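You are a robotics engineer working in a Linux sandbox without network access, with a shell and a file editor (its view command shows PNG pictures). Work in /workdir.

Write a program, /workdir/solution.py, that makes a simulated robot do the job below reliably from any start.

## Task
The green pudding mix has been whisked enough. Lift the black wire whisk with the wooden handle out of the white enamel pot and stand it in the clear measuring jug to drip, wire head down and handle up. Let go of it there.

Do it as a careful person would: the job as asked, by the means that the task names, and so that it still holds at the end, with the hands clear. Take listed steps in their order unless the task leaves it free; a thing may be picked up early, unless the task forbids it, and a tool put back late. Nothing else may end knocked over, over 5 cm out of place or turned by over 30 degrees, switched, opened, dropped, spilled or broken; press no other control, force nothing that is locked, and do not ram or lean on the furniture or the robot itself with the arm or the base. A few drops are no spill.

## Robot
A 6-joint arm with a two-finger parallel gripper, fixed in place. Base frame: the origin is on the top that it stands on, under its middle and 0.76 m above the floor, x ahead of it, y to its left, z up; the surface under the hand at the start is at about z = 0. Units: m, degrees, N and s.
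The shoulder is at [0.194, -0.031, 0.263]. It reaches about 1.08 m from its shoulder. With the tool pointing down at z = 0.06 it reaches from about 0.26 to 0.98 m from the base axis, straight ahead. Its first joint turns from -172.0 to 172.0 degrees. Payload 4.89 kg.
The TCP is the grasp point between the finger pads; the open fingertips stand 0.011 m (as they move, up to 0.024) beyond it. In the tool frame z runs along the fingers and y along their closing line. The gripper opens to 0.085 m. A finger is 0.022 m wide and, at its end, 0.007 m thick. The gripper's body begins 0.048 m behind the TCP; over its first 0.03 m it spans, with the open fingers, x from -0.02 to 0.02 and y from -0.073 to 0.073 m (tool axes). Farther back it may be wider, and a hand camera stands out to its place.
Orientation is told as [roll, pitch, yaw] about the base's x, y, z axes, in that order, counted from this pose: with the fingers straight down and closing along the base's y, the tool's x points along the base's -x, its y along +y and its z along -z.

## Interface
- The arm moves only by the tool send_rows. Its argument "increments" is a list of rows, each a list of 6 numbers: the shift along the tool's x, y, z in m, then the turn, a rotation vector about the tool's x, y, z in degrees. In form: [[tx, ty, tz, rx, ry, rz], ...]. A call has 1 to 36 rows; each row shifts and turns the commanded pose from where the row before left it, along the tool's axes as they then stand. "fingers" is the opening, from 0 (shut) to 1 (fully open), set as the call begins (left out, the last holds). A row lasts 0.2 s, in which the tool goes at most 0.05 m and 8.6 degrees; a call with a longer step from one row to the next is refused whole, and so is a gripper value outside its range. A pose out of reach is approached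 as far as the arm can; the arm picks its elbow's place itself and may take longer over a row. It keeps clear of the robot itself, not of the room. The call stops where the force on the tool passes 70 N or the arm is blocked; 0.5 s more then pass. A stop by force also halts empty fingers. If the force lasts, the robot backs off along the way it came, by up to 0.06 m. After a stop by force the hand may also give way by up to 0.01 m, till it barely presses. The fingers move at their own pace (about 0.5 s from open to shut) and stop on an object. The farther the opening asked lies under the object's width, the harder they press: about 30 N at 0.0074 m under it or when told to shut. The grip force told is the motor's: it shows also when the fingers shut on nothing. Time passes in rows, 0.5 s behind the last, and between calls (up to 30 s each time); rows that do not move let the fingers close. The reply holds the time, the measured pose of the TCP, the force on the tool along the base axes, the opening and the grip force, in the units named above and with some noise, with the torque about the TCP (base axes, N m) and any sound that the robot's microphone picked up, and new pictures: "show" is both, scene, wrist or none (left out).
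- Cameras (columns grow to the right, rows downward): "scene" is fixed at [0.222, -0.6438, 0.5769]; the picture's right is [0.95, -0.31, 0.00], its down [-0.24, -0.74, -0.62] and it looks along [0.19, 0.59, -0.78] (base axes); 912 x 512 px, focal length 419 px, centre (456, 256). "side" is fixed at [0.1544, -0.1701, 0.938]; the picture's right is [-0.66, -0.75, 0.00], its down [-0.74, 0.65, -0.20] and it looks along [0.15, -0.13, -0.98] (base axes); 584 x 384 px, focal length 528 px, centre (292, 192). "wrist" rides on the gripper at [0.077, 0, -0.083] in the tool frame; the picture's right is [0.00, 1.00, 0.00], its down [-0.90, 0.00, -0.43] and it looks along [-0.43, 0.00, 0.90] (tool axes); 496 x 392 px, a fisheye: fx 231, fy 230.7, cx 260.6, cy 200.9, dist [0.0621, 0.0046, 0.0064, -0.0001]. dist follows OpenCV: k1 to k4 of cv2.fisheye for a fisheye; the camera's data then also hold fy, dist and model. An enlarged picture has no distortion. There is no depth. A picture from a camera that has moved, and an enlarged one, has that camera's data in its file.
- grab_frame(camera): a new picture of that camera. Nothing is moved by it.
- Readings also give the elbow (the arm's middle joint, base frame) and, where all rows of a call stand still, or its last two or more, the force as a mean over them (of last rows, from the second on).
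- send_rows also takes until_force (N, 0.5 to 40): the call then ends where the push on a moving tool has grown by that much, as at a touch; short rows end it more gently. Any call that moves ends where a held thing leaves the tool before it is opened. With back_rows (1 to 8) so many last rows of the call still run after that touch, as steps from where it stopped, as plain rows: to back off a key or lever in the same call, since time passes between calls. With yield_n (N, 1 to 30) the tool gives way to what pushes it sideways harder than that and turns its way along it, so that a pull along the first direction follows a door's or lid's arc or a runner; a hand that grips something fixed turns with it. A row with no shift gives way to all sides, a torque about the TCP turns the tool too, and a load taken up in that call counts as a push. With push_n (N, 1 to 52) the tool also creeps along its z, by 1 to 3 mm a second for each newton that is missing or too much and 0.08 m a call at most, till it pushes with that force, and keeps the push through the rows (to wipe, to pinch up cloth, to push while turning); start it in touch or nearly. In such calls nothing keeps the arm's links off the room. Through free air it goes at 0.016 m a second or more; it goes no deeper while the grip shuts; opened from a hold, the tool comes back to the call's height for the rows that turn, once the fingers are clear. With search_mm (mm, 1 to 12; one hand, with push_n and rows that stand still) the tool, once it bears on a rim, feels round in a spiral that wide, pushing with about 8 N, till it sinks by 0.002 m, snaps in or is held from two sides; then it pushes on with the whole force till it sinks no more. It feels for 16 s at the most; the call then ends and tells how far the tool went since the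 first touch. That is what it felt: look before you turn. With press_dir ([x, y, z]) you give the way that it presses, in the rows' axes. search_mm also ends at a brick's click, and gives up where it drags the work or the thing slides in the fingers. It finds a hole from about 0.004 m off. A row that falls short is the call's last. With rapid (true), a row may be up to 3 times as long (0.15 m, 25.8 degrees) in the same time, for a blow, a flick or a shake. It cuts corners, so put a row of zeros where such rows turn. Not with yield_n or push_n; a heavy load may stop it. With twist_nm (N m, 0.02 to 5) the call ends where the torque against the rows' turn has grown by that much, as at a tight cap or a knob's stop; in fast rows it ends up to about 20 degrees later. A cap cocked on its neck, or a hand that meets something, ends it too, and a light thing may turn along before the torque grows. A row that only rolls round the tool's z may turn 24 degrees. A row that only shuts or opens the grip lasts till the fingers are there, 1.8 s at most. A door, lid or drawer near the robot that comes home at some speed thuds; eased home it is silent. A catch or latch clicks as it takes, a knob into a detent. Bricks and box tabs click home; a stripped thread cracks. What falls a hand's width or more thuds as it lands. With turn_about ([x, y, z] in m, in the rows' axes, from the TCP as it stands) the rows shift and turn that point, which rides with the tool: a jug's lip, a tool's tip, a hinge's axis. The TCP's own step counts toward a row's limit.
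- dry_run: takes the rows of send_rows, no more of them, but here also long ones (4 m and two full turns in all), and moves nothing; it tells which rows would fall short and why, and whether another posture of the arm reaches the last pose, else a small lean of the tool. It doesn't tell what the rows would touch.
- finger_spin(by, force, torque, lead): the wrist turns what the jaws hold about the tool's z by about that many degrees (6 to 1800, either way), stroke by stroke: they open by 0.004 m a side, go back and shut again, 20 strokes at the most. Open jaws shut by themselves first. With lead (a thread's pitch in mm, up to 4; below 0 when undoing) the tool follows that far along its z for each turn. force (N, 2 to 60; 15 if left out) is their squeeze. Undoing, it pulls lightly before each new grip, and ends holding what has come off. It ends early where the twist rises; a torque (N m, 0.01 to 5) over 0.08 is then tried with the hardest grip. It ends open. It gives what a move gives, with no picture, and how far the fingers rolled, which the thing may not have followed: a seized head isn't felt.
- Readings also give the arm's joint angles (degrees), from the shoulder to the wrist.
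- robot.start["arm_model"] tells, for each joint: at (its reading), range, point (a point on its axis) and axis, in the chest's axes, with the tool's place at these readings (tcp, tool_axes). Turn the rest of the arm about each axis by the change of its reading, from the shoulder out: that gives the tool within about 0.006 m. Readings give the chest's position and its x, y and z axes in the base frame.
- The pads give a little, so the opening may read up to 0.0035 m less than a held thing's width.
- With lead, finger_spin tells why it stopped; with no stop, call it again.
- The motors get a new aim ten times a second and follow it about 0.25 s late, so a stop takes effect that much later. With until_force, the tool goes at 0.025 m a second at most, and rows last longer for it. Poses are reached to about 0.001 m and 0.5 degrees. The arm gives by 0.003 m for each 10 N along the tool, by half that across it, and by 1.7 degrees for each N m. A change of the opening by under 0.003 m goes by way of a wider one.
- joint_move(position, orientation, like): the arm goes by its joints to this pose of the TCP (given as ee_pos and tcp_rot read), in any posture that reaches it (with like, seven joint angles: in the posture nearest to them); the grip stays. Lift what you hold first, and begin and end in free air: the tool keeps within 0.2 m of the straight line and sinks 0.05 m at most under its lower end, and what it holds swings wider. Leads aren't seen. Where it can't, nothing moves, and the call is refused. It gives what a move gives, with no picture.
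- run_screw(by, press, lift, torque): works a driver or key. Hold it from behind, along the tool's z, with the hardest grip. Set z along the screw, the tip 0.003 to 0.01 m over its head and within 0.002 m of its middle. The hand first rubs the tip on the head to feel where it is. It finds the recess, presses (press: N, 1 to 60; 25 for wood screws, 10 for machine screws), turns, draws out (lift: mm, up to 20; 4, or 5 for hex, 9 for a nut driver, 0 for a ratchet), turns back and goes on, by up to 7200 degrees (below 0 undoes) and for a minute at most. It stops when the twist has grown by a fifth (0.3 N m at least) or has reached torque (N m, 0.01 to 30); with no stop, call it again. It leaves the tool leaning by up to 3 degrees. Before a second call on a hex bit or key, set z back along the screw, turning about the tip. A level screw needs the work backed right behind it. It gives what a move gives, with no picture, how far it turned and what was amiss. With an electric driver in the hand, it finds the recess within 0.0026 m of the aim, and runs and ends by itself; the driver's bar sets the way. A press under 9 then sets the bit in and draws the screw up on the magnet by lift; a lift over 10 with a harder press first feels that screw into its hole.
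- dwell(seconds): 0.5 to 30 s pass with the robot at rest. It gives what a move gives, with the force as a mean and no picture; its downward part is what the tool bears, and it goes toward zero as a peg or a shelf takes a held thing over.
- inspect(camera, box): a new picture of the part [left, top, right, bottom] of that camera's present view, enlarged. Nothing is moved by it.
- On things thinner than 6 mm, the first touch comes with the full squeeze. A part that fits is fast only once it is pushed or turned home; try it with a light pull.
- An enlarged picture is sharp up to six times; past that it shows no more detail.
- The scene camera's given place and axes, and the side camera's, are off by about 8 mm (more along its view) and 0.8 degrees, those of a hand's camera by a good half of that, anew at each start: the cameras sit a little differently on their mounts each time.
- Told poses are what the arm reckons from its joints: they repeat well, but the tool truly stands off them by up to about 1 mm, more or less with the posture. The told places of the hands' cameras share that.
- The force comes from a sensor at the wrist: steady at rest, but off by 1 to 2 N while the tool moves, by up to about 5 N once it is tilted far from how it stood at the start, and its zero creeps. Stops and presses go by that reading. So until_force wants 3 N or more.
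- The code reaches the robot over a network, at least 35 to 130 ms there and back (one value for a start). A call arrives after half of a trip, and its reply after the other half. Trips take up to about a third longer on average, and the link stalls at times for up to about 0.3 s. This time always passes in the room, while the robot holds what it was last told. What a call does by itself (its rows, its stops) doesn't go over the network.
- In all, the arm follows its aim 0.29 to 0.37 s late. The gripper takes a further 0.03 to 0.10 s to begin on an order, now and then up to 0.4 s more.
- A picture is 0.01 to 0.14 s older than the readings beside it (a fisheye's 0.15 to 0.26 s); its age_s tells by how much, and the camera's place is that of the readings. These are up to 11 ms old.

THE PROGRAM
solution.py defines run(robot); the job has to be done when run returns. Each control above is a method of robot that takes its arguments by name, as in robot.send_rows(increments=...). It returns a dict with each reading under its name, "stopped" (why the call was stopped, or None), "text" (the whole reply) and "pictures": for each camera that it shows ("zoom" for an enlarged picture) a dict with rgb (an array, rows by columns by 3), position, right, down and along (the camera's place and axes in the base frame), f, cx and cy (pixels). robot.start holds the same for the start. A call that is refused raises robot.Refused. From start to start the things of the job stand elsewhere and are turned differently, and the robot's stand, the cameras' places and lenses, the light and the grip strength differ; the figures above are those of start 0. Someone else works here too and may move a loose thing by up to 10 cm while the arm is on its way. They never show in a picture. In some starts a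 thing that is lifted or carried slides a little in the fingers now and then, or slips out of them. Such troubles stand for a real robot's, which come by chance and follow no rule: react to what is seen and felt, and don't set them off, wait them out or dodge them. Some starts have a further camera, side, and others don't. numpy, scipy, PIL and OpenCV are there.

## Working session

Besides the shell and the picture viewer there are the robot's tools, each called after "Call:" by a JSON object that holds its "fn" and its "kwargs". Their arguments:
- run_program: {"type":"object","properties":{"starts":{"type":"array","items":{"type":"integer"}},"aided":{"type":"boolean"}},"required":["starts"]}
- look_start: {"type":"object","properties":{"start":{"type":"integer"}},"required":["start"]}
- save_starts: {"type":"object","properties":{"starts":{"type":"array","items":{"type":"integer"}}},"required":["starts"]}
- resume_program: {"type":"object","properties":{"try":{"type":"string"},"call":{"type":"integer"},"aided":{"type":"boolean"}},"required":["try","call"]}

Start 0 reads:
time: 0.0
ee_pos: [0.0922, -0.4527, 0.2586]
tcp_rot: [0.0, 0.0, 0.0]
wrist_force: [0.0, 0.0, 0.0]
moment: [0.0, 0.0, 0.0]
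finger_gap: 0.0853
finger_force: 0.0
joint angles: [-103.1, -1.4, 0.0, 120.0, 118.5, 90.0, -103.1]
elbow: [0.069, 0.009, 0.6878]
chest position: [0.0001, -0.0001, 0.2628]
chest axes: [[1.0, -0.0002, 0.0], [0.0002, 1.0, 0.0], [0.0, 0.0, 1.0]]
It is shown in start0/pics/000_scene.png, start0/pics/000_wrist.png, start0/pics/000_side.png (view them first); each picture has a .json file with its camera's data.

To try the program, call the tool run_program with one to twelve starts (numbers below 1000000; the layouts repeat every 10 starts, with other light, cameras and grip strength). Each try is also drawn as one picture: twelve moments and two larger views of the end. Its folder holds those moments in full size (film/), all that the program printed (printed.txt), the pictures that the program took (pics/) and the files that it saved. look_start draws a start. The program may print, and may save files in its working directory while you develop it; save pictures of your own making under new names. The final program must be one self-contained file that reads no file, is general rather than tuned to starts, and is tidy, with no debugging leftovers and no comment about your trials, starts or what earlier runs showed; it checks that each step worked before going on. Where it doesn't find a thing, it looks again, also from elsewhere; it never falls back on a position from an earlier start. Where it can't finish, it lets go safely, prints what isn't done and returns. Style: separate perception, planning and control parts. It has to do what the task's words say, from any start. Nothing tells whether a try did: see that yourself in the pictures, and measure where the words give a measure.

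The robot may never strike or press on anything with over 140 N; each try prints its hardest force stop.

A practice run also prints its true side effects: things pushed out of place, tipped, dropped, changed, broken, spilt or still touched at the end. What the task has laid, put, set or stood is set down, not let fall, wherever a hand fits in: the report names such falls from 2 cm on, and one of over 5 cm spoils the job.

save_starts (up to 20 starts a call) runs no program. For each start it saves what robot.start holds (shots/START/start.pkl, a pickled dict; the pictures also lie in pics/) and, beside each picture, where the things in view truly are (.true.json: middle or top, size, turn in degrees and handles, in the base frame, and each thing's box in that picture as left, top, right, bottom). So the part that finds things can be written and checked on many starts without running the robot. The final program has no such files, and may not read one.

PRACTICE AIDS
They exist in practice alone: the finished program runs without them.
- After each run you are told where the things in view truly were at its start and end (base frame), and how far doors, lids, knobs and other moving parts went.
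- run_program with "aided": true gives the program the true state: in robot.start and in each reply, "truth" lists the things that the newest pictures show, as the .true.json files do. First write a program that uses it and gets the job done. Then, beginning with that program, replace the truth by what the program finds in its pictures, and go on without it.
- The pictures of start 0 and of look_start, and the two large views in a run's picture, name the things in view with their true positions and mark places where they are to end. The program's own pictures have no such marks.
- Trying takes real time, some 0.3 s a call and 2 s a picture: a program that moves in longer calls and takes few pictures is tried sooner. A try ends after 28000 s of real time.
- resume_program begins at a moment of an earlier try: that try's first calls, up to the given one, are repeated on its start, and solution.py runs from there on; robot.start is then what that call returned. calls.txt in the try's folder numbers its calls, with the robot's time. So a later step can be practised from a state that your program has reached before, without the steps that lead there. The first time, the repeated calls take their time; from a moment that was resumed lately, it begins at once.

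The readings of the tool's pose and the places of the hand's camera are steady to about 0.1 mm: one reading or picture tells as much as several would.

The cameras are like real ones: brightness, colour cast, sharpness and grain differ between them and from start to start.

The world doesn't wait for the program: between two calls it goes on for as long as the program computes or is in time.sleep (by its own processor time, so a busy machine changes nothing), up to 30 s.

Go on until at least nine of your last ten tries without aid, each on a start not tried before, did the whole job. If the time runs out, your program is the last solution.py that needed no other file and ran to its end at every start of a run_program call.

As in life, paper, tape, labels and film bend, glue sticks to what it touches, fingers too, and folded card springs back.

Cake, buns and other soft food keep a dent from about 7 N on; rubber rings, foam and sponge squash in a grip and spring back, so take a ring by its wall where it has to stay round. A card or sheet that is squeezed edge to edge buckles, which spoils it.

```bash
cd /workdir; ls -laR . | head -50; cat start0/pics/*.json; nproc; python3 -V; pip list 2>/dev/null
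```

```text
.:
total 16
drwxr-xr-x  4 agent agent 4096 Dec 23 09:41 .
drwxr-xr-x 22 root  root  4096 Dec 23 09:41 ..
drwxr-xr-x  2 agent agent 4096 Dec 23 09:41 pics
drwxr-xr-x  3 agent agent 4096 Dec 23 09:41 start0

./pics:
total 8
drwxr-xr-x 2 agent agent 4096 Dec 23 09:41 .
drwxr-xr-x 4 agent agent 4096 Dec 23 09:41 ..

./start0:
total 12
drwxr-xr-x 3 agent agent 4096 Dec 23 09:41 .
drwxr-xr-x 4 agent agent 4096 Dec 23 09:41 ..
drwxr-xr-x 2 agent agent 4096 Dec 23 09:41 pics

./start0/pics:
total 1276
drwxr-xr-x 2 agent agent   4096 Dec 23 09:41 .
drwxr-xr-x 3 agent agent   4096 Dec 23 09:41 ..
-rw-r--r-- 1 agent agent    198 Jan  1  1970 000_scene.json
-rw-r--r-- 1 agent agent 647198 Jan  1  1970 000_scene.png
-rw-r--r-- 1 agent agent    197 Jan  1  1970 000_side.json
-rw-r--r-- 1 agent agent 356166 Jan  1  1970 000_side.png
-rw-r--r-- 1 agent agent    270 Jan  1  1970 000_wrist.json
-rw-r--r-- 1 agent agent 277912 Jan  1  1970 000_wrist.png
{"position": [0.222, -0.6438, 0.5769], "right": [0.9506, -0.3105, 0.0], "down": [-0.2425, -0.7426, -0.6243], "along": [0.1938, 0.5934, -0.7812], "f": 418.8, "cx": 456.0, "cy": 256.0, "age_s": 0.048}{"position": [0.1544, -0.1701, 0.938], "right": [-0.6584, -0.7527, 0.0], "down": [-0.7374, 0.645, -0.2006], "along": [0.151, -0.1321, -0.9797], "f": 527.5, "cx": 292.0, "cy": 192.0, "age_s": 0.066}{"position": [0.0152, -0.4527, 0.3417], "right": [-0.0001, 1.0, -0.0008], "down": [0.9028, 0.0003, 0.43], "along": [0.43, -0.0007, -0.9028], "f": 231.0, "cx": 260.6, "cy": 200.9, "fy": 230.7, "dist": [0.0621, 0.0046, 0.0064, -0.0001], "model": "fisheye", "age_s": 0.222}2
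Python 3.13.15
```

View /workdir/start0/pics/000_scene.png

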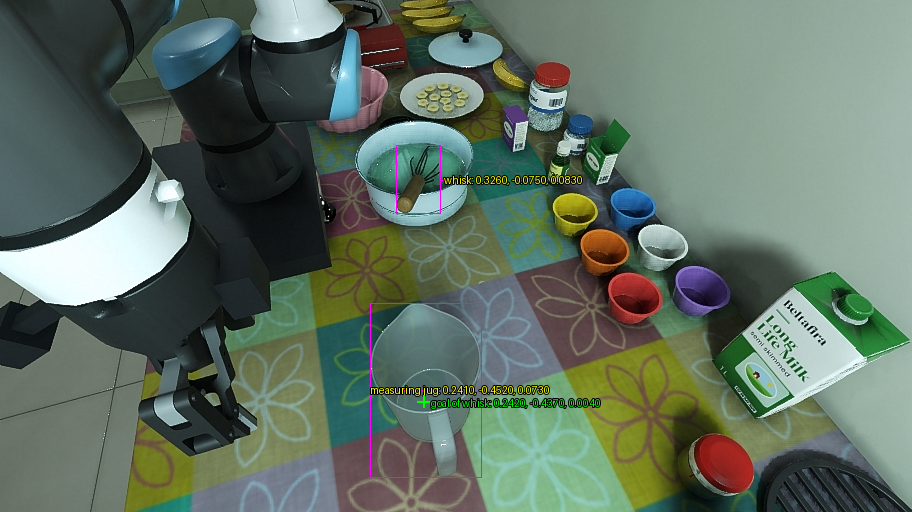

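View /workdir/start0/pics/000_wrist.png

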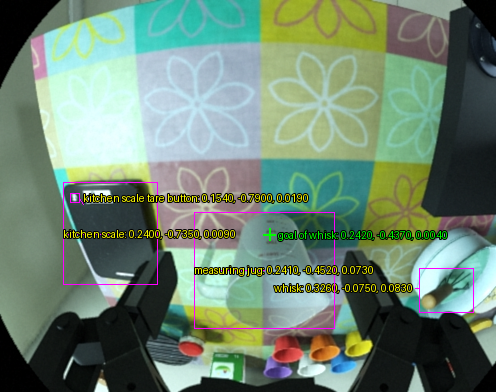

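View /workdir/start0/pics/000_side.png

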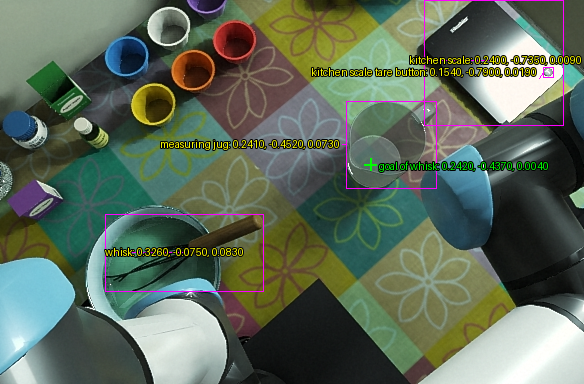

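Call:
{"fn": "save_starts", "kwargs": {"starts": [0,1,2,3,4,5,6,7,8,9,10,11,12,13,14,15,16,17,18,19]}}

```text
shots/0: start.pkl, pics/000_scene.true.json, pics/000_wrist.true.json, pics/000_side.true.json
shots/1: start.pkl, pics/000_scene.true.json, pics/000_wrist.true.json, pics/000_side.true.json
shots/2: start.pkl, pics/000_scene.true.json, pics/000_wrist.true.json, pics/000_side.true.json
shots/3: start.pkl, pics/000_scene.true.json, pics/000_wrist.true.json, pics/000_side.true.json
shots/4: start.pkl, pics/000_scene.true.json, pics/000_wrist.true.json, pics/000_side.true.json
shots/5: start.pkl, pics/000_scene.true.json, pics/000_wrist.true.json, pics/000_side.true.json
shots/6: start.pkl, pics/000_scene.true.json, pics/000_wrist.true.json, pics/000_side.true.json
shots/7: start.pkl, pics/000_scene.true.json, pics/000_wrist.true.json, pics/000_side.true.json
shots/8: start.pkl, pics/000_scene.true.json, pics/000_wrist.true.json, pics/000_side.true.json
shots/9: start.pkl, pics/000_scene.true.json, pics/000_wrist.true.json, pics/000_side.true.json
shots/10: start.pkl, pics/000_scene.true.json, pics/000_wrist.true.json, pics/000_side.true.json
shots/11: start.pkl, pics/000_scene.true.json, pics/000_wrist.true.json, pics/000_side.true.json
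shots/12: start.pkl, pics/000_scene.true.json, pics/000_wrist.true.json, pics/000_side.true.json
shots/13: start.pkl, pics/000_scene.true.json, pics/000_wrist.true.json, pics/000_side.true.json
shots/14: start.pkl, pics/000_scene.true.json, pics/000_wrist.true.json, pics/000_side.true.json
shots/15: start.pkl, pics/000_scene.true.json, pics/000_wrist.true.json, pics/000_side.true.json
shots/16: start.pkl, pics/000_scene.true.json, pics/000_wrist.true.json, pics/000_side.true.json
shots/17: start.pkl, pics/000_scene.true.json, pics/000_wrist.true.json, pics/000_side.true.json
shots/18: start.pkl, pics/000_scene.true.json, pics/000_wrist.true.json, pics/000_side.true.json
shots/19: start.pkl, pics/000_scene.true.json, pics/000_wrist.true.json, pics/000_side.true.json
```

```bash
cd /workdir; ls shots/0 shots/0/pics; cat shots/0/pics/*.true.json; echo; python3 -c "
import pickle
d=pickle.load(open('shots/0/start.pkl','rb'))
for k,v in d.items():
    if k=='pictures':
        for c,p in v.items(): print(c,{a:(b.shape if a=='rgb' else b) for a,b in p.items()})
    else: print(k,repr(v))
"; python3 -c "
import cv2,numpy,scipy,PIL;print(cv2.__version__,numpy.__version__,scipy.__version__,PIL.__version__)
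import importlib
for m in ['matplotlib','torch','sklearn','skimage','numba','mujoco']:
    try: importlib.import_module(m); print(m,'ok')
    except Exception as e: print(m,'no')
"; free -g; which gcc
```

```text
shots/0:
pics
start.pkl

shots/0/pics:
000_scene.json
000_scene.png
000_scene.true.json
000_side.json
000_side.png
000_side.true.json
000_wrist.json
000_wrist.png
000_wrist.true.json
{"time_s": 0.0, "things": [{"name": "whisk", "centre": [0.326, -0.075, 0.083], "size": [0.306, 0.063, 0.061], "yaw": -112.0, "tilt": 25, "foot_top_z": [-0.01, 0.175], "box": [396, 145, 440, 213]}, {"name": "jug", "top": [0.242, -0.437, 0.004], "size": [0.072, 0.072], "yaw": -94.0}, {"name": "measuring jug", "centre": [0.241, -0.452, 0.073], "size": [0.173, 0.12, 0.145], "yaw": -94.0, "tilt": 0, "foot_top_z": [0.0, 0.145], "handles": [[0.235, -0.532, 0.08]], "box": [370, 303, 481, 477]}, {"name": "kitchen scale", "centre": [0.24, -0.735, 0.009], "size": [0.17, 0.22, 0.018], "yaw": -90.0, "tilt": 0, "foot_top_z": [0.0, 0.018]}, {"name": "kitchen scale tare button", "centre": [0.154, -0.79, 0.019], "handles": [[0.154, -0.79, 0.021]], "moves": "slides", "axis": [0.0, 0.0, -1.0], "now": -0.0, "shut_open": [0.0, 0.002]}]}{"time_s": 0.0, "things": [{"name": "whisk", "centre": [0.326, -0.075, 0.083], "size": [0.306, 0.063, 0.061], "yaw": -112.0, "tilt": 25, "foot_top_z": [-0.01, 0.175], "box": [105, 214, 263, 291]}, {"name": "jug", "top": [0.242, -0.437, 0.004], "size": [0.072, 0.072], "yaw": -94.0}, {"name": "measuring jug", "centre": [0.241, -0.452, 0.073], "size": [0.173, 0.12, 0.145], "yaw": -94.0, "tilt": 0, "foot_top_z": [0.0, 0.145], "handles": [[0.235, -0.532, 0.08]], "box": [346, 101, 436, 188]}, {"name": "kitchen scale", "centre": [0.24, -0.735, 0.009], "size": [0.17, 0.22, 0.018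], "yaw": -90.0, "tilt": 0, "foot_top_z": [0.0, 0.018], "box": [424, 0, 563, 125]}, {"name": "kitchen scale tare button", "centre": [0.154, -0.79, 0.019], "handles": [[0.154, -0.79, 0.021]], "moves": "slides", "axis": [0.0, 0.0, -1.0], "now": -0.0, "shut_open": [0.0, 0.002], "box": [543, 67, 553, 77]}]}{"time_s": 0.0, "things": [{"name": "whisk", "centre": [0.326, -0.075, 0.083], "size": [0.306, 0.063, 0.061], "yaw": -112.0, "tilt": 25, "foot_top_z": [-0.01, 0.175], "box": [419, 268, 473, 312]}, {"name": "jug", "top": [0.242, -0.437, 0.004], "size": [0.072, 0.072], "yaw": -94.0}, {"name": "measuring jug", "centre": [0.241, -0.452, 0.073], "size": [0.173, 0.12, 0.145], "yaw": -94.0, "tilt": 0, "foot_top_z": [0.0, 0.145], "handles": [[0.235, -0.532, 0.08]], "box": [194, 212, 334, 328]}, {"name": "kitchen scale", "centre": [0.24, -0.735, 0.009], "size": [0.17, 0.22, 0.018], "yaw": -90.0, "tilt": 0, "foot_top_z": [0.0, 0.018], "box": [63, 182, 157, 284]}, {"name": "kitchen scale tare button", "centre": [0.154, -0.79, 0.019], "handles": [[0.154, -0.79, 0.021]], "moves": "slides", "axis": [0.0, 0.0, -1.0], "now": -0.0, "shut_open": [0.0, 0.002], "box": [70, 193, 79, 202]}]}
stopped None
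text 'time: 0.0\nee_pos: [0.0922, -0.4527, 0.2586]\ntcp_rot: [0.0, 0.0, 0.0]\nwrist_force: [0.0, 0.0, 0.0]\nmoment: [0.0, 0.0, 0.0]\nfinger_gap: 0.0853\nfinger_force: 0.0\njoint angles: [-103.1, -1.4, 0.0, 120.0, 118.5, 90.0, -103.1]\nelbow: [0.069, 0.009, 0.6878]\nchest position: [0.0001, -0.0001, 0.2628]\nchest axes: [[1.0, -0.0002, 0.0], [0.0002, 1.0, 0.0], [0.0, 0.0, 1.0]]'
time 0.0
ee_pos [0.0922, -0.4527, 0.2586]
tcp_rot [0.0, 0.0, 0.0]
wrist_force [0.0, 0.0, 0.0]
moment [0.0, 0.0, 0.0]
finger_gap 0.0853
finger_force 0.0
joint angles [-103.1, -1.4, 0.0, 120.0, 118.5, 90.0, -103.1]
elbow [0.069, 0.009, 0.6878]
chest position [0.0001, -0.0001, 0.2628]
chest axes [[1.0, -0.0002, 0.0], [0.0002, 1.0, 0.0], [0.0, 0.0, 1.0]]
scene {'position': array([ 0.222 , -0.6438,  0.5769]), 'right': array([ 0.9506, -0.3105,  0.    ]), 'down': array([-0.2425, -0.7426, -0.6243]), 'along': array([ 0.1938,  0.5934, -0.7812]), 'f': 418.8, 'cx': 456.0, 'cy': 256.0, 'age_s': 0.048, 'rgb': (512, 912, 3)}
wrist {'position': array([ 0.0152, -0.4527,  0.3417]), 'right': array([-1.e-04,  1.e+00, -8.e-04]), 'down': array([9.028e-01, 3.000e-04, 4.300e-01]), 'along': array([ 4.300e-01, -7.000e-04, -9.028e-01]), 'f': 231.0, 'cx': 260.6, 'cy': 200.9, 'fy': 230.7, 'dist': array([ 0.0621,  0.0046,  0.0064, -0.0001]), 'model': 'fisheye', 'age_s': 0.222, 'rgb': (392, 496, 3)}
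side {'position': array([ 0.1544, -0.1701,  0.938 ]), 'right': array([-0.6584, -0.7527,  0.    ]), 'down': array([-0.7374,  0.645 , -0.2006]), 'along': array([ 0.151 , -0.1321, -0.9797]), 'f': 527.5, 'cx': 292.0, 'cy': 192.0, 'age_s': 0.066, 'rgb': (384, 584, 3)}
arm_model {'at': [-103.1, -1.44, 0.0, 119.95, 118.49, 89.96, -103.08], 'range': [[-170.0, 170.0], [-95.0, 112.0], [0.0, 0.0], [2.0, 164.0], [-66.0, 273.0], [-170.0, 170.0], [-175.0, 175.0]], 'point': [[0.06, 0.0, 0.0], [0.1944, -0.0313, 0.0], [0.1944, -0.0313, 0.0], [0.0692, 0.0088, 0.4249], [-0.0088, -0.3267, 0.2378], [0.1149, -0.3555, 0.2378], [0.0923, -0.4528, 0.1377]], 'axis': [[0.0, 0.0, 1.0], [0.974, -0.2267, 0.0], [0.0, 0.0, 0.0], [0.974, -0.2267, 0.0], [-0.974, 0.2267, 0.0], [0.2267, 0.974, 0.0004], [0.0008, 0.0002, -1.0]], 'slides': [False, False, False, False, False, False, False], 'tcp': [0.0924, -0.4528, -0.0043], 'tool_axes': [[-1.0, 0.0004, -0.0008], [0.0004, 1.0, 0.0002], [0.0008, 0.0002, -1.0]]}
4.12.0 2.3.5 1.16.1 12.3.0
matplotlib no
torch no
sklearn no
skimage no
numba no
mujoco ok
               total        used        free      shared  buff/cache   available
Mem:               3           0           3           0           0           3
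Swap:              0           0           0which: no gcc in (/usr/local/sbin:/usr/local/bin:/usr/sbin:/usr/bin:/sbin:/bin)
```

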